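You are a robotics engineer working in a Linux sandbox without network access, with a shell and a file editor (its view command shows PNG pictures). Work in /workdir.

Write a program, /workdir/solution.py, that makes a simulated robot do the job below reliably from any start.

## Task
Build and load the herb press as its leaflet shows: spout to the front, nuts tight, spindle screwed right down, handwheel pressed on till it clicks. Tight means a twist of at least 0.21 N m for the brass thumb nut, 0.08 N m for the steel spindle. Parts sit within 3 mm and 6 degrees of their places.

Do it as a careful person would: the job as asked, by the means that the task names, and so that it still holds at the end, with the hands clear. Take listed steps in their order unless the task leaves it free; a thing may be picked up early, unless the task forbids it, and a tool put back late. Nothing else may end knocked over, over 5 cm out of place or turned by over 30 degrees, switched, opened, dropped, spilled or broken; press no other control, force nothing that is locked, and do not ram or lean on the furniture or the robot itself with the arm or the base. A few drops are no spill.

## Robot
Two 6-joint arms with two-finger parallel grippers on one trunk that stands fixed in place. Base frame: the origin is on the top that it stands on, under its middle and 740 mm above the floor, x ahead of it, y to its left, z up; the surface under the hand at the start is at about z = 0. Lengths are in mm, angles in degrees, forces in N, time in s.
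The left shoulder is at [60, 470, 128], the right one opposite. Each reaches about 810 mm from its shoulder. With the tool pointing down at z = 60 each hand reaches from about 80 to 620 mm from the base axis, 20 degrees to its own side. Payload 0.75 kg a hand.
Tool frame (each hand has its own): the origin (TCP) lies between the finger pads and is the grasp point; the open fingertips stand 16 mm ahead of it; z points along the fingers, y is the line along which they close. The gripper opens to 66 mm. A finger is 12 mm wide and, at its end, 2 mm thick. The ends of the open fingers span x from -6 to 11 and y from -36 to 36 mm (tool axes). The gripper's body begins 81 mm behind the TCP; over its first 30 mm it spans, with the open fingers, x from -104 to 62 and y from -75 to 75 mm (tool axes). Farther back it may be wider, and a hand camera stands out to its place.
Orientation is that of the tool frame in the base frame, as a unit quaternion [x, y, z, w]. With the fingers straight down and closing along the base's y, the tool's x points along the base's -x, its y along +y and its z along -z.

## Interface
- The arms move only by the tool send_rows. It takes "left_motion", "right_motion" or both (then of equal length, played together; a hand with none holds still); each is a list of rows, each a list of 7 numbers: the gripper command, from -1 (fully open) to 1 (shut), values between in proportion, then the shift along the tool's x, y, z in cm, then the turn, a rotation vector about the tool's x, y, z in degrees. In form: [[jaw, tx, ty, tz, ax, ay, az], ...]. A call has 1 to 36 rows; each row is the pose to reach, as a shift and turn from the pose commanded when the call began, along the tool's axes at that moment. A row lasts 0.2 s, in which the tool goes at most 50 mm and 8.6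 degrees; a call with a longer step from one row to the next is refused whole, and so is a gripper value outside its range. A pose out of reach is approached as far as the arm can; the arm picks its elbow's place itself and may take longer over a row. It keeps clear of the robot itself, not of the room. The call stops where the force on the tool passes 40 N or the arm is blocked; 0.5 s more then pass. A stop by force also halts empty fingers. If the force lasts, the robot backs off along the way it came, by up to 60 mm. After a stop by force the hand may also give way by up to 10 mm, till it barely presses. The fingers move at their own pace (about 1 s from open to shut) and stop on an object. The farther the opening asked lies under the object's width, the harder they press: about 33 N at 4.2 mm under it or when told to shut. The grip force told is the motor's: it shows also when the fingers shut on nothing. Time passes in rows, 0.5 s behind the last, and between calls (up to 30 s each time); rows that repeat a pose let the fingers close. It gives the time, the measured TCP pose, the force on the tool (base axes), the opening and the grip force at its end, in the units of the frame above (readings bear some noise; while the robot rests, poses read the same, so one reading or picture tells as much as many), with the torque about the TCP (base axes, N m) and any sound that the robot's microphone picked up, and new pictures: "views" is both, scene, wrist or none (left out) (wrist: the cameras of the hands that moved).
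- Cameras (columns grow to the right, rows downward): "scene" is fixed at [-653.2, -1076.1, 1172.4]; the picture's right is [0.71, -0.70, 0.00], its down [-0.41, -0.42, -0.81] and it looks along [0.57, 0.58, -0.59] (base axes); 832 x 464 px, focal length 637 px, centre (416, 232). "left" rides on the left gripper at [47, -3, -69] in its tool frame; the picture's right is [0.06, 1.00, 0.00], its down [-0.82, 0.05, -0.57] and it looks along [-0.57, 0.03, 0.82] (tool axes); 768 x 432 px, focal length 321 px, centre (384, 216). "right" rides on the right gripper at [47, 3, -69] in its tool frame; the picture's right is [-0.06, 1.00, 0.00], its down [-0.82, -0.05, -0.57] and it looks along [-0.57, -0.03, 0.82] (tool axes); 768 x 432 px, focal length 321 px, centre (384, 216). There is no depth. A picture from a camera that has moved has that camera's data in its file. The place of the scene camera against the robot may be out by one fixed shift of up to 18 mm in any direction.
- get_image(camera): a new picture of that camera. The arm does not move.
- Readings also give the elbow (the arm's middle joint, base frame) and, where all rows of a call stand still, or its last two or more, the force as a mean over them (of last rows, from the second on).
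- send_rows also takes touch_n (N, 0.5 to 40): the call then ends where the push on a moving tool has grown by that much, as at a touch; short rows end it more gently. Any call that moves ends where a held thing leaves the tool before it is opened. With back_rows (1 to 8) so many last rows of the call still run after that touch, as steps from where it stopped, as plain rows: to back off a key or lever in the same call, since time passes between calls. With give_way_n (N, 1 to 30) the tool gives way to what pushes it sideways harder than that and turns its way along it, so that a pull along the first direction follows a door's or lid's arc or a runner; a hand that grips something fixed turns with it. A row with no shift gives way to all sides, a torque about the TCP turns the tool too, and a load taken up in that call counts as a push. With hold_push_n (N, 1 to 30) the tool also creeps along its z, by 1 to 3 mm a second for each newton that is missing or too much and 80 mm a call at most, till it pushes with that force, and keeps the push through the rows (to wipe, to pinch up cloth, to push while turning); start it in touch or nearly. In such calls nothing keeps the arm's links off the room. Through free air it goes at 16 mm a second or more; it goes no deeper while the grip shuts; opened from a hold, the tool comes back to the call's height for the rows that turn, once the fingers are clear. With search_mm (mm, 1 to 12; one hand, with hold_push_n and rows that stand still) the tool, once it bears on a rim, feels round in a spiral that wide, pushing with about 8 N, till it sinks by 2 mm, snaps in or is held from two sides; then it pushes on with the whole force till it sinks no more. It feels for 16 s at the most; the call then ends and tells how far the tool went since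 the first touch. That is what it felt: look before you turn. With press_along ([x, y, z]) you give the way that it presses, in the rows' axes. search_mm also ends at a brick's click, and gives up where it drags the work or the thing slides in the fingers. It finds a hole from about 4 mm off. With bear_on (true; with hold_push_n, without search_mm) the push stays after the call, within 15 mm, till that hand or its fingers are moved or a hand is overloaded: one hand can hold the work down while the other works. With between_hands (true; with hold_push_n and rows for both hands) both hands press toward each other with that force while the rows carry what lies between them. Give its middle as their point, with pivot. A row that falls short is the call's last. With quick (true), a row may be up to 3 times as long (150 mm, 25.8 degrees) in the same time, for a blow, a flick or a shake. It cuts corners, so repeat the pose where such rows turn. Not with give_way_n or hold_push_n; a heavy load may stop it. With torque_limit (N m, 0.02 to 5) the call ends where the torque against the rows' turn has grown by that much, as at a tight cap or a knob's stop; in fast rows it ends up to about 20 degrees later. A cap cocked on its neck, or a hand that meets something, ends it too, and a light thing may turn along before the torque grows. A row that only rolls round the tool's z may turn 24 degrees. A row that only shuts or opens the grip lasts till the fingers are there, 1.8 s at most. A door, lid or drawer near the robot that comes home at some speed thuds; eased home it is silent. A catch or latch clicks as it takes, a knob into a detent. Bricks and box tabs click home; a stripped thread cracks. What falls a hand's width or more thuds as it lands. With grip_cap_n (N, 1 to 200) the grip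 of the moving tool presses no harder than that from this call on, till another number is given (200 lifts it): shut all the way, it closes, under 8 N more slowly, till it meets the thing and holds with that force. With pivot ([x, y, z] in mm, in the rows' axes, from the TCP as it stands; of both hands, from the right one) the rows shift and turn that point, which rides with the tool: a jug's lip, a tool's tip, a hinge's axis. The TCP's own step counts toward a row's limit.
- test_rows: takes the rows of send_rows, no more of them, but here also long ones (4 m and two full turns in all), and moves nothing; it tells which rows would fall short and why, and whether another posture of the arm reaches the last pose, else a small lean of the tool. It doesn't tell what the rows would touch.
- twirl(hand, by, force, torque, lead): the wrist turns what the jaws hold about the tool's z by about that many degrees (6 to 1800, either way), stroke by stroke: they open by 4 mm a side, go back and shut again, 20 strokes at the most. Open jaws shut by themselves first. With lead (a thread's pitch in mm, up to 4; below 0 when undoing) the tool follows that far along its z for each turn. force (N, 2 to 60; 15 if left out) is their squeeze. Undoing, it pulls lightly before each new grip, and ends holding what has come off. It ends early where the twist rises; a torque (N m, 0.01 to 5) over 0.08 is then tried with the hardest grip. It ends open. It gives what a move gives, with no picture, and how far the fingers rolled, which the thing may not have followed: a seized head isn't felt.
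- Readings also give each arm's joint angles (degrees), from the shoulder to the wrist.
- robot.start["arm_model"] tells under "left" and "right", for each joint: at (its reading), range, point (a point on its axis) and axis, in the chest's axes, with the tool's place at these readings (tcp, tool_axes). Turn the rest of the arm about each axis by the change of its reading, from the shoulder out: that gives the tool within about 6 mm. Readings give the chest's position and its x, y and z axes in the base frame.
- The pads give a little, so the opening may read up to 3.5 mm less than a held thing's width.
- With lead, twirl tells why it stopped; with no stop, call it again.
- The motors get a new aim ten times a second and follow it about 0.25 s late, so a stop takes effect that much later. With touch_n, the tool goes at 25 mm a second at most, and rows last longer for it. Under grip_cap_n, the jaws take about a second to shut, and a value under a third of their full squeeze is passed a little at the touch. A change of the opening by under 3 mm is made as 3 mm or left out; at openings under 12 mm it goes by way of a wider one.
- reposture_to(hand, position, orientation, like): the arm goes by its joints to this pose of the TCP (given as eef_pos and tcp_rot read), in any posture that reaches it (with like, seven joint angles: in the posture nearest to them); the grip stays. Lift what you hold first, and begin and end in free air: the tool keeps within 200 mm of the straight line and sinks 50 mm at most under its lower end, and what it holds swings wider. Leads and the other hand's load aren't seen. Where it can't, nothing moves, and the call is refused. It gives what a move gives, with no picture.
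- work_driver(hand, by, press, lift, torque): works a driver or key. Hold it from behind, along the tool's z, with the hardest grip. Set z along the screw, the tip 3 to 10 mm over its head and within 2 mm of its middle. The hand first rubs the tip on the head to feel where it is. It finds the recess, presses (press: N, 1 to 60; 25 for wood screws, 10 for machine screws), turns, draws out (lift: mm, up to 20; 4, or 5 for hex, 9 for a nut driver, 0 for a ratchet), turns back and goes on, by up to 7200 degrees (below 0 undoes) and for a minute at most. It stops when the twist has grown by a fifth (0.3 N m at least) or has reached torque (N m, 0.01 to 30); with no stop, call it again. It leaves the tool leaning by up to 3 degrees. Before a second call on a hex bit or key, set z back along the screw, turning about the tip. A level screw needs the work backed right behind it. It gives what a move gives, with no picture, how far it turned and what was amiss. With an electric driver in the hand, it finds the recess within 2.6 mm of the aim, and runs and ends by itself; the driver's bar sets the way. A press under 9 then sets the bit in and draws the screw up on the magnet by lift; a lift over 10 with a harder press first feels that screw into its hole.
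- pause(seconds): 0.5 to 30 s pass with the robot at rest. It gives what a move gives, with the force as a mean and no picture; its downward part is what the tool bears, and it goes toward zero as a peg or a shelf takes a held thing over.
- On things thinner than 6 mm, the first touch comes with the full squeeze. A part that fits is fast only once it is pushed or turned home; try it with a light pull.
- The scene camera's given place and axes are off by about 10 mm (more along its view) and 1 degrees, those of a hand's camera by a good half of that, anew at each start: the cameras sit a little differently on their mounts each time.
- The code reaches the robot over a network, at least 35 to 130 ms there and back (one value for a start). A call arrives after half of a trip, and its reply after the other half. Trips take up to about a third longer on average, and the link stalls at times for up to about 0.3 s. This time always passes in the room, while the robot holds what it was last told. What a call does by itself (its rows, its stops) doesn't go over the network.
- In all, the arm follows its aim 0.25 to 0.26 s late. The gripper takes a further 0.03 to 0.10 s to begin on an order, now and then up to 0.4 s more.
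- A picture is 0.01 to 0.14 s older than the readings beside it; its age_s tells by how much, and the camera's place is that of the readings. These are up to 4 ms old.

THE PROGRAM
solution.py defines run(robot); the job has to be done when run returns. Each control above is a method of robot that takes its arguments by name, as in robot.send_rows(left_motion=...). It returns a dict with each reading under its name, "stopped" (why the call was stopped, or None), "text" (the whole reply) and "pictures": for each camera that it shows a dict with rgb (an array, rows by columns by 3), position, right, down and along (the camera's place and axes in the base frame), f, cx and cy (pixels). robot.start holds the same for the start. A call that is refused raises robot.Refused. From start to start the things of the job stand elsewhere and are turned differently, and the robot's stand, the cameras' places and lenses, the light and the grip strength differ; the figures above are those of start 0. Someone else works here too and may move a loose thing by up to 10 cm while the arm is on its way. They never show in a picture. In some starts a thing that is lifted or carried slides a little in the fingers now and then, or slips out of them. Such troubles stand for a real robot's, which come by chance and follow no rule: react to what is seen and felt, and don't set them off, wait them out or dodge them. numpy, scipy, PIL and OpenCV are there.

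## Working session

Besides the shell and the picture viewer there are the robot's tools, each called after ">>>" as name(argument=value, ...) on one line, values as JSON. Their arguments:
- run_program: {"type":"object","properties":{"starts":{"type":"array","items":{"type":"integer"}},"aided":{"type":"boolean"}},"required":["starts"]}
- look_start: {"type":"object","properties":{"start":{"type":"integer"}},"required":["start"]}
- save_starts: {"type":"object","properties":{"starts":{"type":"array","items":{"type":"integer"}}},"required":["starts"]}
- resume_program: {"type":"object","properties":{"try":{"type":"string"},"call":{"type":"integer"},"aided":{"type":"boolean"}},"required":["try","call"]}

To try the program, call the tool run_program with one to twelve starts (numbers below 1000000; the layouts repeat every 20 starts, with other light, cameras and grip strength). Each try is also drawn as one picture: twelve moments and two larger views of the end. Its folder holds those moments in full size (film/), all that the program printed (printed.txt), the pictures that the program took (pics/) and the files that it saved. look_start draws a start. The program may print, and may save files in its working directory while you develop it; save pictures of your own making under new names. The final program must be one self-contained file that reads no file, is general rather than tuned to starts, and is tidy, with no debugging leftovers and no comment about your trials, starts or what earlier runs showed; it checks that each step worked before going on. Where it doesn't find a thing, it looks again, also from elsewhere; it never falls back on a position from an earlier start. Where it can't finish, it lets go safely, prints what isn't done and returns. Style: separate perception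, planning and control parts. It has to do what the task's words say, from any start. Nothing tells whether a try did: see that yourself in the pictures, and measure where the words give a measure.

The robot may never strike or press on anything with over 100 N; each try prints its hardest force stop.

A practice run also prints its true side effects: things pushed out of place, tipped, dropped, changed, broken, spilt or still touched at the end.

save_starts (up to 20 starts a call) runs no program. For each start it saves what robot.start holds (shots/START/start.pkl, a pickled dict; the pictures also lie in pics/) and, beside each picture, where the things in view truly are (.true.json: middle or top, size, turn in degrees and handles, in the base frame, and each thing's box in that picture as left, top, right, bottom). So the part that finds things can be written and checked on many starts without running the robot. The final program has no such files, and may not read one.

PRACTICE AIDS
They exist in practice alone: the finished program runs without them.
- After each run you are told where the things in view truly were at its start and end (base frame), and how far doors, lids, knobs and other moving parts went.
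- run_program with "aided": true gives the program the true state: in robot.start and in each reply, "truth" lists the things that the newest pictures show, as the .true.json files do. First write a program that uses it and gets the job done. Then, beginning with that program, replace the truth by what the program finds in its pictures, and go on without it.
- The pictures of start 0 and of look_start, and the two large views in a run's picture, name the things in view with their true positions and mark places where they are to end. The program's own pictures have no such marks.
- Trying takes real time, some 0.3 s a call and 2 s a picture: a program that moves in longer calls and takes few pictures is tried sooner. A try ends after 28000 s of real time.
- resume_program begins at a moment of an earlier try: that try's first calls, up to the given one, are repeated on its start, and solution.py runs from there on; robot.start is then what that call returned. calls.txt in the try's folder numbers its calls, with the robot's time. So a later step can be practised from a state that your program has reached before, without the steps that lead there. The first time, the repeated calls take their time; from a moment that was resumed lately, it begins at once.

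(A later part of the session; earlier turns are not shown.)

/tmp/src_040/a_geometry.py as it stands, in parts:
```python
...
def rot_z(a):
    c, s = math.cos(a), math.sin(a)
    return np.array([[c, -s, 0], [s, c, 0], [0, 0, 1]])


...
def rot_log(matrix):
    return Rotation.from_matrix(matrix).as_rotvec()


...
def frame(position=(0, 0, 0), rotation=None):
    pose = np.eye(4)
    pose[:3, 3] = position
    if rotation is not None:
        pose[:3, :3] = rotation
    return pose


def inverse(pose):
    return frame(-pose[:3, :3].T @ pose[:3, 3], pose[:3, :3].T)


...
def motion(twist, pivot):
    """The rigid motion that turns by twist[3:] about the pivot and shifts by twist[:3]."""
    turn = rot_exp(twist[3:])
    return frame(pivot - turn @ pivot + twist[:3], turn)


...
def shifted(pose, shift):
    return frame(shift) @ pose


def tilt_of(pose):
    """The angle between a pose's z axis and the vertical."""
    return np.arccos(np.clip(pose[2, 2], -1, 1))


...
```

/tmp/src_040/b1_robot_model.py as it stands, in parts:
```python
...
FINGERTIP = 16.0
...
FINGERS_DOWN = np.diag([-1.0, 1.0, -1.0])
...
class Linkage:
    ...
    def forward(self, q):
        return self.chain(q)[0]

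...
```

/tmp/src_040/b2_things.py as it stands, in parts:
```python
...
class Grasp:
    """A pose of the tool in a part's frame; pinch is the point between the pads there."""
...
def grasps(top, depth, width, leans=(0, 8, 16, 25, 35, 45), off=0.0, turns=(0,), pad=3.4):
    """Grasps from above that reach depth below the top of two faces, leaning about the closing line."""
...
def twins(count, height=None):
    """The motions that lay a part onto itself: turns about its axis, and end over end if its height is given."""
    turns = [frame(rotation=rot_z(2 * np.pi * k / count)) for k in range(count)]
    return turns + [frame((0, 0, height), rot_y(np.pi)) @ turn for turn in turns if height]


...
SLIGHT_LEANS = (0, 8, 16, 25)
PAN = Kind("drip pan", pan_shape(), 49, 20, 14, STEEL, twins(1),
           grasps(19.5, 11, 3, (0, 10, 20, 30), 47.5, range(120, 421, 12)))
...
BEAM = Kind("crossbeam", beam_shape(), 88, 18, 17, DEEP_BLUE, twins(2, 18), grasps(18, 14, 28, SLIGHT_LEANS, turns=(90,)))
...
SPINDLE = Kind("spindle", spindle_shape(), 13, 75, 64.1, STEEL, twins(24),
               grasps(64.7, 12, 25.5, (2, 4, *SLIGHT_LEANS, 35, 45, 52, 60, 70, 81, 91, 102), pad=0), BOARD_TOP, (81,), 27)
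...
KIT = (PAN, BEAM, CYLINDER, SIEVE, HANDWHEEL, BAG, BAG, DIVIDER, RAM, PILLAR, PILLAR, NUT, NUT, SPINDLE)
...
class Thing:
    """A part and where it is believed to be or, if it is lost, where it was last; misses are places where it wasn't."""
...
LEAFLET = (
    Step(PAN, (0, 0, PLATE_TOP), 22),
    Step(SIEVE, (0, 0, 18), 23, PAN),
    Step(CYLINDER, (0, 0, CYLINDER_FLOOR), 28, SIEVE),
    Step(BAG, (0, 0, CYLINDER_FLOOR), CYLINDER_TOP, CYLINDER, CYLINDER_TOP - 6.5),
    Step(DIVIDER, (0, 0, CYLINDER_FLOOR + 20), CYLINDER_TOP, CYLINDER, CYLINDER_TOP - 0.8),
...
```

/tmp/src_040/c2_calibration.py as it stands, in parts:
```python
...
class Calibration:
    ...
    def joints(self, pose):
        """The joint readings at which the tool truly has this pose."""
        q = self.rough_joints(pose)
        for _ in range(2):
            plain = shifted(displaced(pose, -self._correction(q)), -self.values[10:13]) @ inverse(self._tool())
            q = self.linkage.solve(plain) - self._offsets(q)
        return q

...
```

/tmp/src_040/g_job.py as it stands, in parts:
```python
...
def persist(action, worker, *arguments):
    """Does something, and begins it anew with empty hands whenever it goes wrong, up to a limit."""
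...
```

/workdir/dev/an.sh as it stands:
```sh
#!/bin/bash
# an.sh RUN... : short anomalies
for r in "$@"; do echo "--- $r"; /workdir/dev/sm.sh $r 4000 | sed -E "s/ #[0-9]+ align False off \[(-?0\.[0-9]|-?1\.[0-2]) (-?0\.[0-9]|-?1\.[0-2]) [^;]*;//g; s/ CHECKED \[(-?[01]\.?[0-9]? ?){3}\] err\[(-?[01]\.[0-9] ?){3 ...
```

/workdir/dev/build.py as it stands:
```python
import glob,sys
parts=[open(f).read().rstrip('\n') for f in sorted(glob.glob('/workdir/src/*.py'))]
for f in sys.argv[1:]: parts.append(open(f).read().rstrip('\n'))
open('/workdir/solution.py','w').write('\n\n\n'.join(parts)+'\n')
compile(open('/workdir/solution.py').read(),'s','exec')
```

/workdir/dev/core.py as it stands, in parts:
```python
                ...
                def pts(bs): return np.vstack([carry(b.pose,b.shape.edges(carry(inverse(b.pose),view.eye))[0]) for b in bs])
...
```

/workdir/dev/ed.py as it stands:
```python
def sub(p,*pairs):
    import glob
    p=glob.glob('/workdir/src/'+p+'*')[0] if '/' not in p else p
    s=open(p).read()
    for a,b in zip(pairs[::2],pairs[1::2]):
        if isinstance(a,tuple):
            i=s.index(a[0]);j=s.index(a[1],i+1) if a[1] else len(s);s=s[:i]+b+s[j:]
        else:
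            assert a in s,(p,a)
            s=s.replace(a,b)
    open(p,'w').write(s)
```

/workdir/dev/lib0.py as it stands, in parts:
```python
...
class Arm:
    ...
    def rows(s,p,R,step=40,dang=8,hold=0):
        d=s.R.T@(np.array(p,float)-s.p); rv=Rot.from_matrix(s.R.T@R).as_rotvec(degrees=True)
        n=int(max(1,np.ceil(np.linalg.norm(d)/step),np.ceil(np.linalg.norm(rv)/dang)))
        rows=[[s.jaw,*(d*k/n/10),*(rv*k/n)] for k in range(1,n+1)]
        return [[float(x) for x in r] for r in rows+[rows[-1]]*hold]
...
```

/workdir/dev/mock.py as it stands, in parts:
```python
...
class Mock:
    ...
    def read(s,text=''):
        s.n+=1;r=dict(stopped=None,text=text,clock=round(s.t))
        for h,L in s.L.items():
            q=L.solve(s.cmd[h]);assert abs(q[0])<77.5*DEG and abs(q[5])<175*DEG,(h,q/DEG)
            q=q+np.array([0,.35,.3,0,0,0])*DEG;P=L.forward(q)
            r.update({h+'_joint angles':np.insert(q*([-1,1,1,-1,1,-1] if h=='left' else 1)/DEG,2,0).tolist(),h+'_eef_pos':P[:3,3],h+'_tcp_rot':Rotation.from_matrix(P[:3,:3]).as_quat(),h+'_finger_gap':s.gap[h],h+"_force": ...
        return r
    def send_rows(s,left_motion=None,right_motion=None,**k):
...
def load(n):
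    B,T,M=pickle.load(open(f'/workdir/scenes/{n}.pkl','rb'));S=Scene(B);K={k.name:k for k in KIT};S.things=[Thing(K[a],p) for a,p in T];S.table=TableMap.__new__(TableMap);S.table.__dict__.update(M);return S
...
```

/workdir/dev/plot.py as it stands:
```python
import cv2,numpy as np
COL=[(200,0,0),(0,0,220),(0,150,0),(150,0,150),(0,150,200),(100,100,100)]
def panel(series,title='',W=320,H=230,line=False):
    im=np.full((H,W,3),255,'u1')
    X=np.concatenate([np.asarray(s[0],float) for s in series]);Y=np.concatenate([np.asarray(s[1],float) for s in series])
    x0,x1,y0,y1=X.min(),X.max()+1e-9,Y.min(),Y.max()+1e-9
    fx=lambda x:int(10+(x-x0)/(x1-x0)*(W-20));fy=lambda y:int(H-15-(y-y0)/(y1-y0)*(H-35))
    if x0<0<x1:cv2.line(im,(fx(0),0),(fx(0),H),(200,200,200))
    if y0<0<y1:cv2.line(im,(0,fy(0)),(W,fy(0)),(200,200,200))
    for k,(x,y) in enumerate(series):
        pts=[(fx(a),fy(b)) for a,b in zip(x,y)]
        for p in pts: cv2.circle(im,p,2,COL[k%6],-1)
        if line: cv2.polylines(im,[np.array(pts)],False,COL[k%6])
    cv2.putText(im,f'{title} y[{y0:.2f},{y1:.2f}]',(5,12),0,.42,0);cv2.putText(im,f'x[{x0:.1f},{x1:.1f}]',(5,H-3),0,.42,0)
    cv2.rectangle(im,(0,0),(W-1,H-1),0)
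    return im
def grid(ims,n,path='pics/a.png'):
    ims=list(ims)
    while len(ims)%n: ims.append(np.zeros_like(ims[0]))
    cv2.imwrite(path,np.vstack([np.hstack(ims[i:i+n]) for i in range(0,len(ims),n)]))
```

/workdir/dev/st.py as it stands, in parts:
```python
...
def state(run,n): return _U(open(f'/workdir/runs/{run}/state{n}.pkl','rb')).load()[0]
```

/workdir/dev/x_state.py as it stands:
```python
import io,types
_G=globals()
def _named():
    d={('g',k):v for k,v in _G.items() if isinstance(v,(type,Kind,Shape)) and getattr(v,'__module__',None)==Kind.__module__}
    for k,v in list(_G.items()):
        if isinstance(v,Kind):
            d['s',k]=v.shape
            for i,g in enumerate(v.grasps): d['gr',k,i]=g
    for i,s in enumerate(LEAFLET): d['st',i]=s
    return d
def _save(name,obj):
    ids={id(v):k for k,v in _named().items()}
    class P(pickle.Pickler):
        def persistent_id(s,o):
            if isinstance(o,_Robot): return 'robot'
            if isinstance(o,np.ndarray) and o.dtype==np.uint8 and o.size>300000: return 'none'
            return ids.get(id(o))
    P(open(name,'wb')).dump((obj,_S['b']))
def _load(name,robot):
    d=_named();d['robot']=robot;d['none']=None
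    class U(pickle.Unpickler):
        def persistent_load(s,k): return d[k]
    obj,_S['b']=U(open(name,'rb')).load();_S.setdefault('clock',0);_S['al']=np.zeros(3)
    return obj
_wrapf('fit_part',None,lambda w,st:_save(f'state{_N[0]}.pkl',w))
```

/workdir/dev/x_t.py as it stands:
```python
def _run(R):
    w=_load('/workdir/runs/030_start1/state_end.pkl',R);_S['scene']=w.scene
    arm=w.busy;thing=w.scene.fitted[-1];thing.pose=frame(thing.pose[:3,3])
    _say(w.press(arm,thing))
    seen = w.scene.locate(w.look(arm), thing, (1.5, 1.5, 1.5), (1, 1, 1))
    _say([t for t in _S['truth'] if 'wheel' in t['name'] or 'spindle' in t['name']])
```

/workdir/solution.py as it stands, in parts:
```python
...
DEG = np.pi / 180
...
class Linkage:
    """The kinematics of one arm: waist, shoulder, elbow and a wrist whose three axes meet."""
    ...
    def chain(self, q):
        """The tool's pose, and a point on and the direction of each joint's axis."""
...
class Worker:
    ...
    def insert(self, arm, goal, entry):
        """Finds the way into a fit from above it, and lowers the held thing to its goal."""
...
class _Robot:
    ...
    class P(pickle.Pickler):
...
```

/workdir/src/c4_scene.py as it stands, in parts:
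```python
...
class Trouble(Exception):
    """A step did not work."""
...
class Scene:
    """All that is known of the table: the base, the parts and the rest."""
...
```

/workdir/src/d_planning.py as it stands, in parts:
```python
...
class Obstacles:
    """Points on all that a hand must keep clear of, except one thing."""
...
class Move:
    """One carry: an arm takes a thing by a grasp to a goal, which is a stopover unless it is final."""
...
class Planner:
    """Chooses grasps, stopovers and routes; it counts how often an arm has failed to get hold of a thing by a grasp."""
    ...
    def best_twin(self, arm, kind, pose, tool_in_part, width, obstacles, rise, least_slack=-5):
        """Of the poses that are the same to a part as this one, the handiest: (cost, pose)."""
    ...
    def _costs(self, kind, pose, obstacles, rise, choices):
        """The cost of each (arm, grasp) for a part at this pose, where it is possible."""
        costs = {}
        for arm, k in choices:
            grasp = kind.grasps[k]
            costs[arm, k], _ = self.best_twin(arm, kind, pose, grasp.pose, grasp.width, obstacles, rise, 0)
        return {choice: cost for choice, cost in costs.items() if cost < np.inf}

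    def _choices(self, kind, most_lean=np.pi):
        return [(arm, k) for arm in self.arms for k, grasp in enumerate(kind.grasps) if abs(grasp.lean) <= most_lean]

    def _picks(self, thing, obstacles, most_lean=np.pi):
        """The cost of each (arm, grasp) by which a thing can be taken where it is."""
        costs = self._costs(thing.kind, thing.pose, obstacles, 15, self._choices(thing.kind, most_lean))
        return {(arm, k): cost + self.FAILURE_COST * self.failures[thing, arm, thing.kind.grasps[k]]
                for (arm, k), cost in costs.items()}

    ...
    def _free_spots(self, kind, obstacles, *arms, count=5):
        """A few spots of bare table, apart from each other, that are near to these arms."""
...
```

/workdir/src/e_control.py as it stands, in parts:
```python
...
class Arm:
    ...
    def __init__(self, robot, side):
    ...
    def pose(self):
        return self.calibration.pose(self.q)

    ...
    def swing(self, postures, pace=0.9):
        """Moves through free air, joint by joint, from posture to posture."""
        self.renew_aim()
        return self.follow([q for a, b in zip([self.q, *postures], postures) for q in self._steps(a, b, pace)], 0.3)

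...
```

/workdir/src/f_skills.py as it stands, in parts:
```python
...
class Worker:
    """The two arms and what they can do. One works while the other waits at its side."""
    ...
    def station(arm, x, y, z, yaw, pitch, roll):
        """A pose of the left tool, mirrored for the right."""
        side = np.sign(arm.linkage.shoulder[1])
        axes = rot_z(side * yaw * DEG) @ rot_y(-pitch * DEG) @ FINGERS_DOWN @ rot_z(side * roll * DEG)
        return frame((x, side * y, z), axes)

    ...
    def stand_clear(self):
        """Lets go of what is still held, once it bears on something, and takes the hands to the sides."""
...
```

```bash
cd /workdir; export OMP_NUM_THREADS=1; dev/an.sh 042_start8 042_start9 | cut -c1-1800; grep -h hoist runs/042*/trace.txt; ls runs/042_start9; cat dev/st.py; cat dev/mkscenes.py dev/tmap.py
```

```text
--- 042_start8
 #41 drip pan; ok; #82 sieve; ok; #105 cylinder; CHECKED [1.2 0.0 -2.0] err[1.2 0.2 -2.0] tilt 0; #129 herb bag; inside True 160 [.19 -.21 -2.11] [.00 .61 .00] err[1.5 1.2 0.0] tilt 0; ok; #152 divider; inside True 160 [-.11 .18 -.98] [.00 .00 1.00] err[1.5 0.2 0.0] tilt 0; ok; #176 herb bag; inside True 153 [.21 -.30 -1.24] [.01 .95 .01] err[0.5 -1.8 0.0] tilt 0; ok; #200 ram; ok; #227 pillar; ok; #262 pillar; ok; #298 crossbeam; ok; #329 thumb nut; ok; #411 tq; .14 .22 .27 .37 T; .25 .23 .22 .26 .33 .36 T; ok; #430 thumb nut; ok; #516 tq; .19 .20 .32 .29 .22 .20 .23 T; .19 .14 .27 .28 .40 T; ok; #537 spindle; ok; #637 tq; .13 .16 .17 .40 T; .23 .34 T; ok; #652 handwheel; ok; #698 {} heard: snap; CHECKED [-0.6 0.4 0.4] err[0 0 0.4] tilt 0;end 702 1091.3 851 53;  

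--- 042_start9
 #41 drip pan; ok; #73 sieve; ok; #95 cylinder; CHECKED [-0.6 -0.6 2.0] err[-0.2 0.9 2.0] tilt 0; #124 herb bag; inside True 118 [.26 -.23 -2.49] [.01 .50 .00] err[-0.5 0.5 0.0] tilt 0; ok; #146 divider; inside True 142 [-.12 .18 -.92] [.00 .00 .98] err[-0.5 -0.5 0.0] tilt 0; ok; #168 herb bag; #172 p48 locate herb bag .09/104 None; #172 TROUBLE the herb bag is not where it was; #172 herb bag; #176 p49 #178 pic50 .61/434 [0.1 0.5 0.4] find 2 .77 [101.8 -274.7 0.0] 0 err[-0.2 0.3 0.0] tilt 0; #180 p51 #182 pic52 .00/0 find 4 .76 [102.2 -274.1 0.0] 0 err[0.2 0.9 0.0] tilt 0; inside True 160 [.19 -.29 -1.40] [.01 .88 .00] err[0.5 0.5 0.0] tilt 0; ok; #208 ram; ok; #236 pillar; ok; #273 pillar; ok; #308 crossbeam; #308 TROUBLE no way was found to bring the crossbeam to its place; #308 crossbeam; #308 TROUBLE no way was found to bring the crossbeam to its place; #308 crossbeam; #308 TROUBLE no way was found to bring the crossbeam to its place; #308 crossbeam; #308 TROUBLE no way was found to bring the crossbeam to its place; #308 crossbeam; #308 TROUBLE no way was found to bring the crossbeam to its place; #308 crossbeam; #308 TROUBLE no way was found to bring the crossbeam to its place; #308 crossbeam; #308 TROUBLE no way was found to bring the crossbeam to its place; #308 crossbeam; #308 TROUBLE no way was found to bring the crossbeam to its place; #308 crossbeam; #308 TROUBLE no way was found to bring the crossbeam to its place; #308 crossbeam; #308 TROUBLE no way was found to bring the crossbeam to its place; #308 crossbeam; #308 TROUBLE no way was found to bring the crossbeam to its place; #308 crossbeam; #308 TROUBLE no way was found to bring the crossbeam to its place;end 309 473.2 365 46;  

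aims.pkl
calls.txt
film
film.png
log.pkl
pics
printed.txt
scene.pkl
solution.py
state124.pkl
state146.pkl
state168.pkl
state172.pkl
state208.pkl
state236.pkl
state273.pkl
state308.pkl
state41.pkl
state73.pkl
state95.pkl
trace.txt
import sys,os,glob,pickle
sys.path.insert(0,'/workdir/dev');os.chdir('/tmp')
import __main__ as _M
G=_M.__dict__
for f in sorted(glob.glob('/workdir/src/*.py'))+['/workdir/dev/x_log.py','/workdir/dev/x_state.py']: exec(compile(open(f).read(),f,'exec'),G)
os.chdir('/workdir');G['np'].set_printoptions(precision=1,suppress=True,linewidth=200)
class _U(pickle.Unpickler):
    def persistent_load(s,k): return {**G['_named'](),'robot':None,'none':None}[k]
    def find_class(s,m,n): return G[n] if n in G and isinstance(G[n],type) and not m.startswith(('numpy','scipy')) else super().find_class(m,n)
def state(run,n): return _U(open(f'/workdir/runs/{run}/state{n}.pkl','rb')).load()[0]
from surv import *
for s in STARTS:
    shots,T,B=loadsurvey(s);S=Scene(B)
    for t in T:
        k=KN.get(t['name'].split()[-1])
        if k is None: continue
        P=truthpose(t)
        if P is None: P=matches(shots,k,k.tipped,base_bodies(B),4,np.array(t['centre'][:2])-60,np.array(t['centre'][:2])+60)[0][1].pose
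        S.things.append(Thing(k,P))
    pickle.dump((B,[(t.kind.name,t.pose) for t in S.things],TableMap(shots,S.bodies()).__dict__),open(f'scenes/{s}.pkl','wb'))
import sys,os;sys.path.insert(0,'dev')
from logs import *
ims=[]
for r in sys.argv[1:]:
    P,B=loadlog(r);shots=[LV(p) for p in P[:18]];_,T,_=pickle.load(open(f'runs/{r}/scene.pkl','rb'))
    known=base_bodies(B)+[Body(KN[n].shape,p) for n,p in T];M=TableMap(shots,known);os.path.exists("scenes") and pickle.dump((B,T,M.__dict__),open(f"scenes/r{r}.pkl","wb"))
    pts=M.points;col=np.zeros((*pts.shape[:2],3));best=np.full(pts.shape[:2],1e9)
    for s in shots:
        v=s.sees(pts);d=np.linalg.norm(pts-s.eye,axis=2);m=v&(d<best);col[m]=s.colours(s.project(pts[m])[0]);best[m]=d[m]
    h=cv2.applyColorMap(np.clip(M.height/280*255,0,255).astype('u1'),cv2.COLORMAP_JET);h[M.height==0]=255
    for im in (col[:,:,::-1].astype('u1'),h):
        im=cv2.resize(im,None,fx=3,fy=3,interpolation=cv2.INTER_NEAREST)
        for c,y in {(tuple(t['centre']),t['yaw']) for p in P for t in p['truth'] or [] if 'leaflet' in t['name']}:
            q=np.array([c[:2]+(rot_z(y*DEG)@[a*210,b*96,0])[:2] for a,b in((-1,-1),(1,-1),(1,1),(-1,1))])
            cv2.polylines(im,[(((q-TABLE_LOW)/2)[:,::-1]).astype(np.int32)],True,(255,0,255),1)
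        im=im[::-1,::-1].copy();cv2.putText(im,r,(4,370),0,.5,(0,0,255),1);ims.append(im)
len(ims)<9 and grid(ims,2)
```

View /workdir/runs/042_start9/film.png

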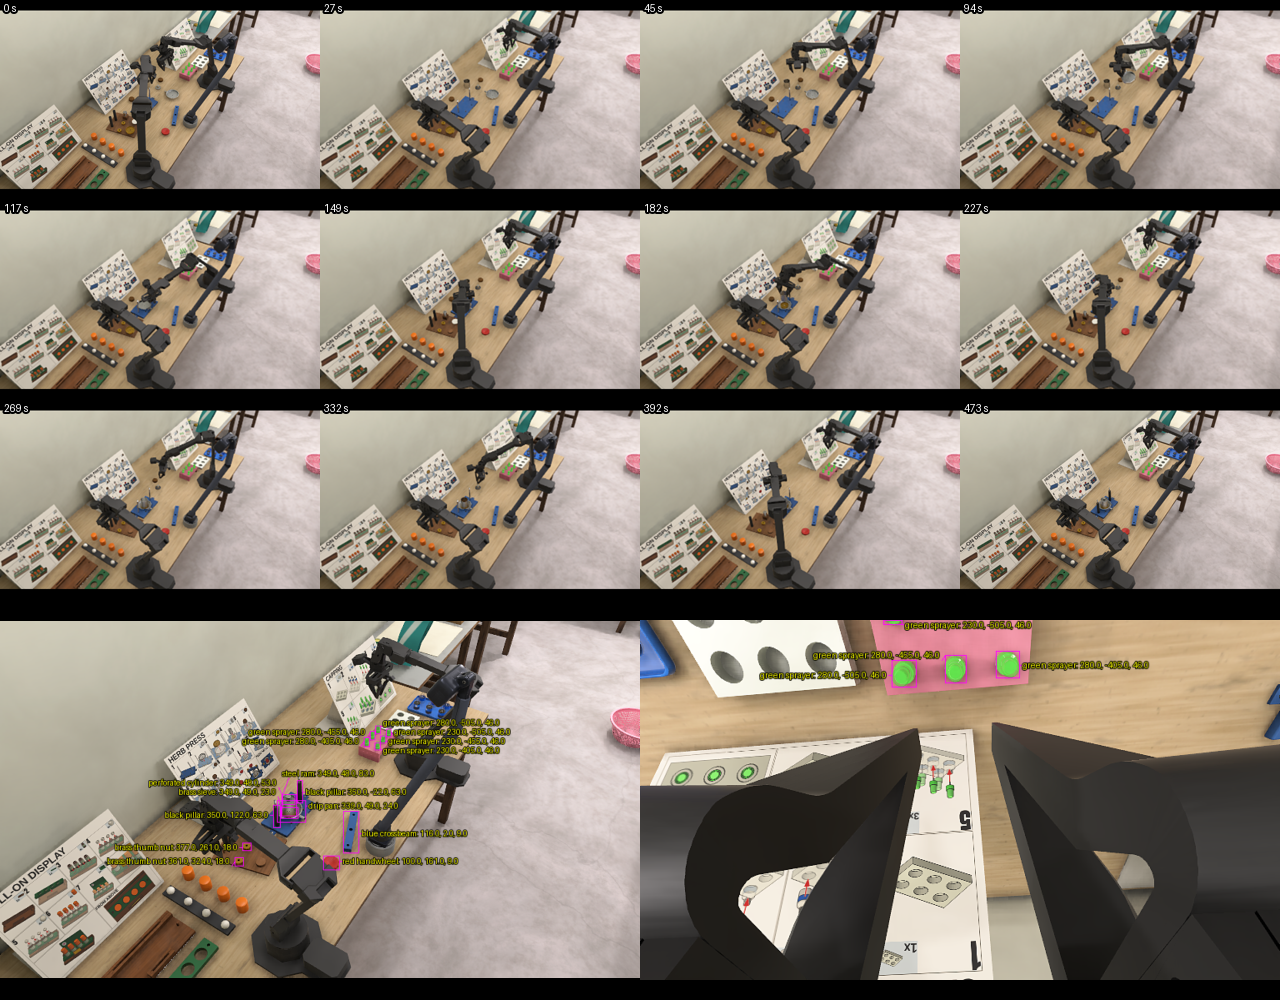

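```bash
cd /workdir; export OMP_NUM_THREADS=1; ls shots; ls shots/9 shots/9/pics; python3 - <<'E'
import pickle,json,glob
s=pickle.load(open('shots/9/start.pkl','rb'));print(s['arm_model']['left']['range'],s['arm_model']['right']['range'],s['chest position'])
for n in range(20):
    T={}
    for f in glob.glob(f'shots/{n}/pics/*.true.json'):
        d=json.load(open(f));d=d if isinstance(d,list) else d.get('things',d)
        for t in d: T[t['name'],tuple(t['centre'])]=t
    print(n,[(t['name'].split()[-1][:5],*map(int,t['centre'][:2]),int(t['yaw'])) for t in T.values() if t['centre'][0]<215 and 'spray' not in t['name'] and abs(t['centre'][1])<330])
E
```

```text
0
1
10
11
12
13
14
15
16
17
18
19
2
3
4
5
6
7
8
9
shots/9:
pics
start.pkl

shots/9/pics:
000_left.json
000_left.png
000_left.true.json
000_right.json
000_right.png
000_right.true.json
000_scene.json
000_scene.png
000_scene.true.json
[[-175.0, 175.0], [-104.0, 70.0], [0.0, 0.0], [2.0, 178.0], [-175.0, 175.0], [-105.0, 126.0], [-175.0, 175.0]] [[-175.0, 175.0], [-104.0, 70.0], [0.0, 0.0], [2.0, 178.0], [-175.0, 175.0], [-105.0, 126.0], [-175.0, 175.0]] [0.1, 0.1, 127.9]
0 [('pan', 142, -177, -128), ('handw', 176, 199, 58)]
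1 [('cylin', 106, 23, -101), ('cross', 182, -58, -10), ('handw', 183, 135, -26)]
2 [('cross', 186, 44, 166), ('handw', 214, 151, 165)]
3 [('cross', 139, -79, 101), ('handw', 145, 192, -36)]
4 [('cross', 156, -43, -166)]
5 [('pan', 199, -193, -20), ('cross', 182, 73, 126), ('handw', 197, 285, 57)]
6 [('cross', 99, 134, -118)]
7 [('cross', 167, -78, 142), ('handw', 119, 101, 160)]
8 [('cylin', 110, 103, -93), ('cross', 141, 209, -165), ('handw', 125, 309, 64)]
9 [('cross', 116, 2, 112), ('handw', 100, 161, -36)]
10 []
11 [('cross', 186, 62, -69)]
12 [('cross', 153, -71, 154), ('handw', 99, 191, 0)]
13 [('handw', 154, 293, -33)]
14 [('pan', 149, -259, -77), ('cross', 197, -18, -132), ('handw', 165, 196, -158)]
15 [('cross', 125, -114, 131), ('handw', 134, 123, 156)]
16 [('cross', 180, 43, -104), ('handw', 167, 186, 80)]
17 [('ram', 192, -6, -131), ('cross', 145, 138, -9), ('handw', 170, 305, 167)]
18 [('pan', 145, -35, 85), ('cross', 135, 93, -173), ('handw', 195, 226, -65)]
19 [('cylin', 102, -76, 46), ('handw', 138, 109, 135)]
```

```bash
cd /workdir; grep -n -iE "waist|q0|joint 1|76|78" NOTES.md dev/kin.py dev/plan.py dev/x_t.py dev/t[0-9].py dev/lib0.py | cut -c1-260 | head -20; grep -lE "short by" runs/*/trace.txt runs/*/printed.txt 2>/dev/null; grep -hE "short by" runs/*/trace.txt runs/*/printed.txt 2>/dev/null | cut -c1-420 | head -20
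```

```text
dev/kin.py:8:LO=np.radians([-175,-104,2,-175,-105,-175]);HI=np.radians([175,70,178,175,126,175])
runs/030_start1/trace.txt
runs/032_start7/trace.txt
runs/035_start1/trace.txt
runs/035_start6/trace.txt
runs/003_start0/printed.txt
   #50 send_rows {}  left hand out of reach, approached as far as the arm can: row 1 (row 1: the arm can't take that pose from this posture; short by 0.0 mm and 4.0 degrees) | stops so far: 1, the hardest at 50 N
   #683 send_rows {}  right hand out of reach, approached as far as the arm can: row 1 (row 1: the arm can't take that pose from this posture; short by 0.0 mm and 3.0 degrees)
   #152 send_rows {}  right hand out of reach, approached as far as the arm can: row 18 (row 18: the arm would meet the robot's body; short by 4.0 mm and 0.0 degrees)
   #199 send_rows {}  right hand out of reach, approached as far as the arm can: row 18 (row 18: the arm would meet the robot's body; short by 6.0 mm and 0.0 degrees)
   #246 send_rows {}  right hand out of reach, approached as far as the arm can: row 17 (row 17: the arm would meet the robot's body; short by 8.0 mm and 0.0 degrees)
   #293 send_rows {}  right hand out of reach, approached as far as the arm can: row 17 (row 17: the arm would meet the robot's body; short by 5.0 mm and 0.0 degrees)
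   #331 send_rows {}  right hand out of reach, approached as far as the arm can: row 18 (row 18: the arm would meet the robot's body; short by 7.0 mm and 0.0 degrees)
   #378 send_rows {}  right hand out of reach, approached as far as the arm can: row 18 (row 18: the arm would meet the robot's body; short by 6.0 mm and 0.0 degrees)
   #425 send_rows {}  right hand out of reach, approached as far as the arm can: row 17 (row 17: the arm would meet the robot's body; short by 4.0 mm and 0.0 degrees)
   #472 send_rows {}  right hand out of reach, approached as far as the arm can: row 17 (row 17: the arm would meet the robot's body; short by 4.0 mm and 0.0 degrees)
   #519 send_rows {}  right hand out of reach, approached as far as the arm can: row 17 (row 17: the arm would meet the robot's body; short by 5.0 mm and 0.0 degrees)
   #566 send_rows {}  right hand out of reach, approached as far as the arm can: row 17 (row 17: the arm would meet the robot's body; short by 4.0 mm and 0.0 degrees)
   #613 send_rows {}  right hand out of reach, approached as far as the arm can: row 17 (row 17: the arm would meet the robot's body; short by 3.0 mm and 0.0 degrees)
   #660 send_rows {}  right hand out of reach, approached as far as the arm can: row 17 (row 17: the arm would meet the robot's body; short by 4.0 mm and 0.0 degrees)
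   #212 send_rows {}  right hand out of reach, approached as far as the arm can: row 11 (row 11: the arm would meet the robot's body; short by 5.0 mm and 1.0 degrees)
   #239 send_rows {}  right hand out of reach, approached as far as the arm can: row 12 (row 12: the arm would meet the robot's body; short by 29.0 mm and 4.0 degrees)
   #263 send_rows {}  right hand out of reach, approached as far as the arm can: row 11 (row 11: the arm would meet the robot's body; short by 6.0 mm and 1.0 degrees)
   #290 send_rows {}  right hand out of reach, approached as far as the arm can: row 11 (row 11: the arm would meet the robot's body; short by 5.0 mm and 1.0 degrees)
   #317 send_rows {}  right hand out of reach, approached as far as the arm can: row 12 (row 12: the arm would meet the robot's body; short by 29.0 mm and 5.0 degrees)
   #341 send_rows {}  right hand out of reach, approached as far as the arm can: row 11 (row 11: the arm would meet the robot's body; short by 9.0 mm and 1.0 degrees)
```

```bash
cd /workdir; export OMP_NUM_THREADS=1; cat > /tmp/a.py <<'E'
import sys,re;sys.path.insert(0,'dev')
from core import *
np.set_printoptions(precision=1,suppress=True,linewidth=200)
for run in ('032_start7','035_start1','035_start6'):
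    T=open(f'runs/{run}/trace.txt').read();ns=[int(x) for x in re.findall(r'#(\d+) send_rows[^\n]*robot.s body',T)]
    A=pickle.load(open(f'runs/{run}/aims.pkl','rb'))
    for n,side,pre,aims,q,r in A:
        if n in ns[:3]:
            L=Linkage((60,470 if side=='left' else -470,128));P,pts,_=L.chain(q);print(run,n,side,'q',q/DEG,'aim',aims[-1]/DEG,'tcp',P[:3,3],'z',P[:3,2]*100,'elbow',pts[2],'wrist',pts[3])
E
python3 /tmp/a.py; grep -n -B3 -A12 "test_rows" dev/*.py runs/00[1-4]*/solution.py | head -80 | cut -c1-220; grep -h -m3 -iE "row|posture" runs/003_start0/printed.txt | cut -c1-600
```

```text
035_start1 152 right q [ -19.3  -67.6  140.3   -1.2  108.5 -131.1] aim [ -24.9  -74.3  145.7   -1.   109.8 -138.1] tcp [  84.8 -482.8  187.1] z [  -2.6   -1.2 -100. ] elbow [-180.3 -385.8  297.5] wrist [  90.  -480.5  386.8]
035_start1 199 right q [ -18.   -67.5  140.1   -1.2  108.5 -129.4] aim [ -25.3  -74.2  145.8   -1.1  109.7 -138.6] tcp [  85.4 -482.5  187.8] z [  -2.5   -1.3 -100. ] elbow [-181.9 -391.4  297.9] wrist [  90.4 -479.9  387.5]
035_start1 246 right q [ -19.3  -67.3  140.4   -1.2  108.1 -130.8] aim [ -26.   -74.2  146.    -1.   109.8 -139.1] tcp [  86.1 -483.4  186.3] z [  -2.6   -1.2 -100. ] elbow [-179.5 -386.1  298.7] wrist [  91.4 -481.   386.1]
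035_start6 212 right q [ -34.1  -68.4  142.2    1.6  106.3 -138.6] aim [ -38.   -76.2  147.3    1.8  109.3 -147.5] tcp [  88.3 -482.8  177.7] z [   1.3    2.3 -100. ] elbow [-152.7 -325.8  293.8] wrist [  85.7 -487.4  377.4]
035_start6 239 right q [ -40.1  -69.1  142.7    1.6  106.9 -145.6] aim [ -38.   -76.2  147.4    1.7  109.1 -147.6] tcp [  84.2 -483.5  175.9] z [   1.1    2.5 -100. ] elbow [-138.1 -303.1  290.7] wrist [  82.  -488.5  375.6]
035_start6 263 right q [ -32.4  -68.2  142.8    1.5  105.4 -136.6] aim [ -37.   -76.2  147.4    1.7  109.1 -146.7] tcp [  90.4 -483.4  174.4] z [   1.3    2.2 -100. ] elbow [-156.4 -332.6  294.8] wrist [  87.8 -487.7  374.2]
runs/003_start0/solution.py-28-        for x,z,pt in ((490,290,20),(470,190,20)):
runs/003_start0/solution.py-29-            r=L.go([x,y,z],ori(0,pt),views='wrist',hold=2)
runs/003_start0/solution.py-30-    print(r['text'])
runs/003_start0/solution.py:31:    print(robot.test_rows(left_motion=[[-1,0,0,-30,0,0,0]]))
runs/003_start0/solution.py-32-    r=robot.get_image(camera='left'); print(r['text'],r.keys())
runs/003_start0/solution.py-33-    r=L.go([400,200,300],ori())
{'stopped': None, 'text': 'left hand would fall short: row 1 (row 1: the arm is stretched; short by 106.0 mm and 0.0 degrees; no clear posture reaches the last pose from here; it does with the tool turned by [-20.0, -21.0, -7.0] degrees about the base axes)', 'left hand would fall short': 'row 1 (row 1: the arm is stretched; short by 106.0 mm and 0.0 degrees; no clear posture reaches the last pose from here; it does with the tool turned by [-20.0, -21.0, -7.0] degrees about the base axes)', 'truth': [{'name': 'drip pan', 'centre': [142.0, -177.0, 10.0], 'size': [98.0, 119.0, 20.0], 'yaw': -128
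```

```bash
cd /workdir; cat > /tmp/x_w.py <<'E'
def run(robot):
    w=Worker(robot);out=open('w.txt','w')
    w.arms[1].swing([w.arms[1].calibration.joints(w.station(w.arms[1],*w.REST))])
    arm=w.arms[0];L=arm.linkage
    for (r,z,roll) in ((470,30,0),(470,200,0),(330,30,0),(330,200,0),(560,60,0),(470,30,90),(470,30,-90)):
        o=inverse(L.forward(arm.aim));rows=[];angs=list(range(60,102,2))
        for a in angs:
            R=rot_z(-a*DEG);T=o@frame(L.shoulder*[1,1,0]+R@[r,0,z],R@FINGERS_DOWN@rot_z(roll*DEG))
            rows.append([-1,*(T[:3,3]/10).tolist(),*(rot_log(T[:3,:3])/DEG).tolist()])
        try: t=robot.test_rows(left_motion=rows)['text']
        except robot.Refused as e: t=str(e)
        print(r,z,roll,t[:700],file=out)
E
python3 dev/build.py /tmp/x_w.py
```

```text
(no output)
```

>>> run_program(starts=[9], aided=true)

```text
start 9: the program ran to its end; ended at 4 s after 9 calls; force stops 0; side effects: none; picture: runs/043_start9/film.png
truly, at the start (base frame, mm): drip pan middle [251.0, -168.0, 10.0], turned 88.0 degrees; brass sieve middle [298.0, 287.0, 27.0], turned -77.0 degrees; perforated cylinder middle [464.0, -146.0, 30.0], turned -18.0 degrees; herb bag middle [476.0, 39.0, 10.0], turned 80.0 degrees; white divider middle [315.0, 209.0, 25.0], turned -77.0 degrees; herb bag middle [410.0, -263.0, 10.0], turned -80.0 degrees; steel ram middle [380.0, -179.0, 15.0], turned -128.0 degrees; black pillar middle [431.0, 317.0, 59.0], turned -77.0 degrees; black pillar middle [444.0, 262.0, 59.0], turned -77.0 degrees; blue crossbeam middle [116.0, 2.0, 9.0], turned 112.0 degrees; brass thumb nut middle [361.0, 324.0, 18.0], turned -68.0 degrees; brass thumb nut middle [377.0, 261.0, 18.0], turned -77.0 degrees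; steel spindle middle [397.0, 210.0, 47.0], turned -77.0 degrees; red handwheel middle [100.0, 161.0, 9.0], turned -36.0 degrees; wooden parts board middle [368.0, 257.0, 20.0], turned -77.0 degrees; green sprayer middle [280.0, -405.0, 46.0], turned -59.0 degrees
truly, at the end (base frame, mm): drip pan middle [251.0, -168.0, 10.0], turned 88.0 degrees; brass sieve middle [298.0, 287.0, 27.0], turned -77.0 degrees; perforated cylinder middle [464.0, -146.0, 30.0], turned -18.0 degrees; herb bag middle [476.0, 39.0, 10.0], turned 80.0 degrees; white divider middle [315.0, 209.0, 25.0], turned -77.0 degrees; herb bag middle [410.0, -263.0, 10.0], turned -80.0 degrees; steel ram middle [380.0, -179.0, 15.0], turned -128.0 degrees; black pillar middle [431.0, 317.0, 59.0], turned -77.0 degrees; black pillar middle [444.0, 262.0, 59.0], turned -77.0 degrees; blue crossbeam middle [116.0, 2.0, 9.0], turned 112.0 degrees; brass thumb nut middle [361.0, 324.0, 18.0], turned -68.0 degrees; brass thumb nut middle [377.0, 261.0, 18.0], turned -77.0 degrees; steel spindle middle [397.0, 210.0, 47.0], turned -77.0 degrees; red handwheel middle [100.0, 161.0, 9.0], turned -36.0 degrees; green sprayer middle [280.0, -455.0, 46.0], turned -28.0 degrees; green sprayer middle [230.0, -455.0, 46.0], turned 65.0 degrees
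```

```bash
cd /workdir; cat runs/043_start9/w.txt
```

```text
470 30 0 left hand would fall short: row 10, 11, 12, 13, 14, 15, 16, 17, 18, 19, 20, 21 (row 10: the arm would meet the robot's body; short by 11.0 mm and 1.0 degrees; no clear posture reaches the last pose from here)
470 200 0 left hand would fall short: row 10, 11, 12, 13, 14, 15, 16, 17, 18, 19, 20, 21 (row 10: the arm would meet the robot's body; short by 10.0 mm and 1.0 degrees; no clear posture reaches the last pose from here)
330 30 0 left hand would fall short: row 10, 11, 12, 13, 14, 15, 16, 17, 18, 19, 20, 21 (row 10: the arm would meet the robot's body; short by 8.0 mm and 1.0 degrees; no clear posture reaches the last pose from here)
330 200 0 left hand would fall short: row 10, 11, 12, 13, 14, 15, 16, 17, 18, 19, 20, 21 (row 10: the arm would meet the robot's body; short by 8.0 mm and 1.0 degrees; no clear posture reaches the last pose from here)
560 60 0 left hand would fall short: row 10, 11, 12, 13, 14, 15, 16, 17, 18, 19, 20, 21 (row 10: the arm would meet the robot's body; short by 13.0 mm and 1.0 degrees; no clear posture reaches the last pose from here)
470 30 90 left hand would fall short: row 10, 11, 12, 13, 14, 15, 16, 17, 18, 19, 20, 21 (row 10: the arm would meet the robot's body; short by 11.0 mm and 1.0 degrees; no clear posture reaches the last pose from here)
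470 30 -90 left hand would fall short: row 10, 11, 12, 13, 14, 15, 16, 17, 18, 19, 20, 21 (row 10: the arm would meet the robot's body; short by 9.0 mm and 1.0 degrees; no clear posture reaches the last pose from here)
```

```bash
cd /workdir; export OMP_NUM_THREADS=1; python3 - <<'E'
import sys;sys.path.insert(0,'dev')
from ed import sub
sub('b2_','''twins(2, 18), grasps(18, 14, 28, SLIGHT_LEANS, turns=(90,)))''','''twins(2, 18),
            grasps(18, 14, 28, (*SLIGHT_LEANS, 35, 45, 55), turns=(90,)))''')
E
cat > dev/reach.py <<'E'
import sys,json,glob;sys.path.insert(0,'dev')
from st import *
from __main__ import *
w=state('042_start9',308)
for a in w.arms: a.calibration.__init__(a.linkage)
KN={k.name.split()[-1]:k for k in KIT}
for n in range(20):
    T={}
    for f in glob.glob(f'shots/{n}/pics/*.true.json'):
        d=json.load(open(f));d=d if isinstance(d,list) else d.get('things',d)
        for t in d: T[t['name'],tuple(t['centre'])]=t
    things=[]
    for t in T.values():
        k=KN.get(t['name'].split()[-1])
        if k is None or t['tilt']>20: continue
        c=np.array(t['centre'],float);c[2]-=k.height/2;R=rot_z(t['yaw']*DEG+(np.pi/2 if k in(PAN,BEAM) else 0))
        if k is PAN: c+=R[:,0]*10.5
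        things.append(Thing(k,frame(c,R)))
    S=Scene(frame((350,1500,0)));S.table=type('T',(),dict(cloud=np.zeros((0,3))));P=Planner(S,w.arms);out=[]
    for th in things:
        if th.pose[0,3]>215 and th.pose[0,3]<480: continue
        r=[]
        for dx in (0,20,40):
            sh=np.array([dx*(1 if th.pose[0,3]>400 else -1),0,0]);S.things=[Thing(t.kind,shifted(t.pose,sh)) for t in things];me=S.things[things.index(th)]
            c=P._picks(me,Obstacles(S,me))
            if c: b=min(c,key=c.get);r.append(f'{c[b]:.1f}{b[0].side[0]}{th.kind.grasps[b[1]].lean/DEG:.0f}')
            else: r.append('XX')
        if 'XX' in r or float(r[0][:3])>1.5: out.append(f"{th.kind.name.split()[-1][:5]}({th.pose[0,3]:.0f},{th.pose[1,3]:.0f}) "+'/'.join(r))
    print(n,'; '.join(out),flush=True)
E
timeout 550 python3 dev/reach.py
```

```text
0 
1 
2 
3 cross(139,-79) 1.1r-25/2.1r-35/XX
4 
5 
6 
7 
8 
9 cross(116,2) 2.3r45/XX/XX
10 
11 
12 
13 
14 
15 
16 
17 
18 
19 
```

```bash
cd /workdir; export OMP_NUM_THREADS=1; cat dev/x_t.py | head -30; cat dev/x_flip.py | head -40; python3 - <<'E'
import sys;sys.path.insert(0,'dev')
from ed import sub
sub('a_','from dataclasses import dataclass, field','from dataclasses import dataclass, field, replace')
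sub('b2_',('    """A pose of the tool in a part\'s frame;','def grasps('),'''    """A pose of the tool in a part's frame; pinch is the point between the pads there.

    approach is the tool's pose before the fingers shut.
    """
    pose: np.ndarray
    approach: np.ndarray
    pinch: np.ndarray
    width: float
    lean: float


''',
'''        found.append(Grasp(frame(pinch - axes @ [pad, 0, FINGERTIP - depth / 2], axes), pinch, width, lean * DEG))
    return found
''','''        pose = frame(pinch - axes @ [pad, 0, FINGERTIP - depth / 2], axes)
        found.append(Grasp(pose, pose, pinch, width, lean * DEG))
    return found


def canted(straight, angle):
    """These grasps of a bar that lies along y, approached from either side; it rolls square as the fingers shut."""
    return [replace(grasp, approach=motion(np.array([0, 0, 3, 0, side * angle * DEG, 0]), grasp.pinch) @ grasp.pose)
            for grasp in straight for side in (-1, 1)]
''',
'''grasps(18, 14, 28, (*SLIGHT_LEANS, 35, 45, 55), turns=(90,)))''','''grasps(18, 14, 28, (*SLIGHT_LEANS, 35, 45), turns=(90,)) + canted(grasps(18, 14, 28, (16, 35), turns=(90,)), 14))''')
sub('d_',('    def _costs(self','    def _choices('),'''    def _costs(self, kind, pose, obstacles, choices, rise=15, taking=False):
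        """The cost of each (arm, grasp) for setting down or taking a part at this pose, where it is possible."""
        costs = {}
        for arm, grasp in choices:
            tool_in_part = grasp.approach if taking else grasp.pose
            costs[arm, grasp], _ = self.best_twin(arm, kind, pose, tool_in_part, grasp.width, obstacles, rise, 0)
        return {choice: cost for choice, cost in costs.items() if cost < np.inf}

''',
('    def _choices(','    def _free_spots('),'''    def _choices(self, kind, most_lean=np.pi):
        return [(arm, grasp) for arm in self.arms for grasp in kind.grasps if abs(grasp.lean) <= most_lean]

    def _picks(self, thing, obstacles, most_lean=np.pi):
        """The cost of each (arm, grasp) by which a thing can be taken where it is."""
        costs = self._costs(thing.kind, thing.pose, obstacles, self._choices(thing.kind, most_lean), taking=True)
        return {choice: cost + self.FAILURE_COST * self.failures[(thing, *choice)] for choice, cost in costs.items()}

    def regrasp(self, thing, most_lean):
        """The handiest way to take hold of a thing where it is."""
        costs = self._picks(thing, Obstacles(self.scene, thing), most_lean)
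        if not costs:
            raise Trouble(f"no hand reaches the {thing.kind.name}")
        return Move(*min(costs, key=lambda choice: costs[choice] + abs(choice[1].lean) / (2 * DEG)), thing.pose)

    def carry(self, thing, goal, rise):
        """The next move that brings a thing toward its goal, and the cost of the whole way."""
        kind, obstacles = thing.kind, Obstacles(self.scene, thing)
        picks = self._picks(thing, obstacles)
        places = self._costs(kind, goal, obstacles, self._choices(kind), rise)
        options = [(picks[choice] + cost, Move(*choice, goal)) for choice, cost in places.items() if choice in picks]
        direct = min([cost for cost, _ in options], default=np.inf)
        if picks and places and direct > min(picks.values()) + min(places.values()) + self.STOPOVER_COST + 0.5:
            options += self._stopovers(thing, obstacles, picks, places)
        if not options:
            raise Trouble(f"no way was found to bring the {kind.name} to its place")
        return min(options, key=lambda option: option[0])

    def _stopovers(self, thing, obstacles, picks, places):
        """Ways by a spot on the table where the part is put down and taken anew."""
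        kind = thing.kind
        picks, places = ({choice: costs[choice] for choice in sorted(costs, key=costs.get)[:30]}
                         for costs in (picks, places))
        turns = [frame(rotation=rot_z(yaw * DEG)) for yaw in range(0, 360, 45)]
        rests = [] if kind is SPINDLE else turns[:1] if kind.round else turns
        if tilt_of(thing.pose) > 0.5 or kind is SPINDLE:
            rests += [turn @ rest for turn in turns for rest in kind.tipped]
        options = []
        for spot in self._free_spots(kind, obstacles, *(min(costs, key=costs.get)[0] for costs in (picks, places))):
            for pose in (shifted(rest, spot - carry(rest, (0, 0, kind.height / 2)) * [1, 1, 0]) for rest in rests):
                down, up = self._costs(kind, pose, obstacles, picks), self._costs(kind, pose, obstacles, places, taking=True)
                if down and up:
                    first = min(down, key=lambda choice: down[choice] + picks[choice])
                    cost = down[first] + picks[first] + min(up[choice] + places[choice] for choice in up)
                    options.append((cost + self.STOPOVER_COST, Move(*first, pose, final=False)))
        return options

''')
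sub('f_','''thing.pose, grasp.pose, grasp.width, obstacles, 12)''','''thing.pose, grasp.approach, grasp.width, obstacles, 12)''',
'''thing.pose, tool = pose, pose @ grasp.pose''','''thing.pose, tool = pose, pose @ grasp.approach''',
'''thing.pose, tool = seen, seen @ grasp.pose''','''thing.pose, tool = seen, seen @ grasp.approach''')
E
sed -i 's/th.kind.grasps\[b\[1\]\].lean/b[1].lean/' dev/reach.py; sed -i 's/for dx in (0,20,40)/for dx in (0,20,40,60)/' dev/reach.py; timeout 550 python3 dev/reach.py | grep cross; grep -n "grasps\[" dev/x_*.py dev/mock.py
```

```text
def _run(R):
    w=_load('/workdir/runs/030_start1/state_end.pkl',R);_S['scene']=w.scene
    arm=w.busy;thing=w.scene.fitted[-1];thing.pose=frame(thing.pose[:3,3])
    _say(w.press(arm,thing))
    seen = w.scene.locate(w.look(arm), thing, (1.5, 1.5, 1.5), (1, 1, 1))
    _say([t for t in _S['truth'] if 'wheel' in t['name'] or 'spindle' in t['name']])
def _lay(w,th,rest,nxt):
    if th.lost: w.search(th)
    P,k=w.planner,th.kind;ob=Obstacles(w.scene,th);picks=P._costs(k,th.pose,ob,15,P._choices(k));O=[]
    for spot in P._free_spots(k,ob,min(picks,key=picks.get)[0]):
        for y in range(0,360,45):
            r=frame(rotation=rot_z(y*DEG))@rest;pose=shifted(r,spot-carry(r,(0,0,k.height/2))*[1,1,0])
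            C=P._costs(k,pose,ob,15,picks)
            more=min(P._costs(k,pose,ob,15,[c for c in P._choices(k) if abs(k.grasps[c[1]].lean)>2]).values(),default=99) if nxt and C else 0
            O+=[(more+c+picks[ch],ch,pose) for ch,c in C.items()]
    if not O: raise Trouble('no lay')
    c,(arm,g),pose=min(O,key=lambda o:o[0]);m=Move(arm,k.grasps[g],pose,False);w.pick(th,m);w.lift(arm);w.put_down(arm,pose)
def _back(w,th,home):
    if th.lost: w.search(th)
    arm,th=take_part(w,[th],home,35);w.insert(arm,w.bring(arm,home,home[2,3]+8),home[2,3]+8);w.let_go(arm);w.check_place(th,home)
def _run(R):
    global TRIES
    TRIES=4;w=Worker(R);w.survey()
    for k,seq in _FL[w.scene.base[1,3]>25]:
        th=w.scene.loose(k)[0];home=th.pose.copy();_say('====',k.name);print(k.name)
        try:
            for i,t in enumerate(seq):
                persist(_lay,w,th,k.tipped[k.tilts.index(t)],i<len(seq)-1);Lost(th,'(test)');w.search(th)
            persist(_back,w,th,home)
        except Trouble: w.hold=None
_FL={True:[(SIEVE,(90,180)),(NUT,(90,180))],False:[(HANDWHEEL,(90,180)),(BAG,(90,)),(NUT,(90,))]}
9 cross(116,2) 2.3r45/7.1r35/XX/XX
dev/x_flip.py:8:            more=min(P._costs(k,pose,ob,15,[c for c in P._choices(k) if abs(k.grasps[c[1]].lean)>2]).values(),default=99) if nxt and C else 0
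dev/x_flip.py:11:    c,(arm,g),pose=min(O,key=lambda o:o[0]);m=Move(arm,k.grasps[g],pose,False);w.pick(th,m);w.lift(arm);w.put_down(arm,pose)
dev/x_tip.py:14:            more=min(P._costs(k,pose,ob,15,[c for c in P._choices(k) if abs(k.grasps[c[1]].lean)>2]).values(),default=99) if k in (NUT,HANDWHEEL) else 0
dev/x_tip.py:16:    c,(arm,g),pose=min(O,key=lambda o:o[0]);m=Move(arm,k.grasps[g],pose,False);w.pick(th,m);w.lift(arm);w.put_down(arm,pose)
```

```bash
cd /workdir; export OMP_NUM_THREADS=1; cat > dev/x_res.py <<'E'
def _resume(R,path,count):
    w=_load(path,R);_S['scene']=w.scene;_S['truth']=R.start.get('truth',[])
    for st in LEAFLET[len(w.scene.fitted):][:count]: persist(fit_part,w,st)
    w.stand_clear()
E
cat > /tmp/x_a.py <<'E'
def _run(R):
    _c=Planner._choices
    Planner._choices=lambda s,k,m=np.pi:[c for c in _c(s,k,m) if k is not BEAM or abs(c[1].lean)<.5 or c[1].pose is not c[1].approach]
    _resume(R,'/workdir/runs/042_start9/state308.pkl',1)
E
python3 dev/build.py dev/x_log.py dev/x_state.py dev/x_res.py /tmp/x_a.py
```

```text
(no output)
```

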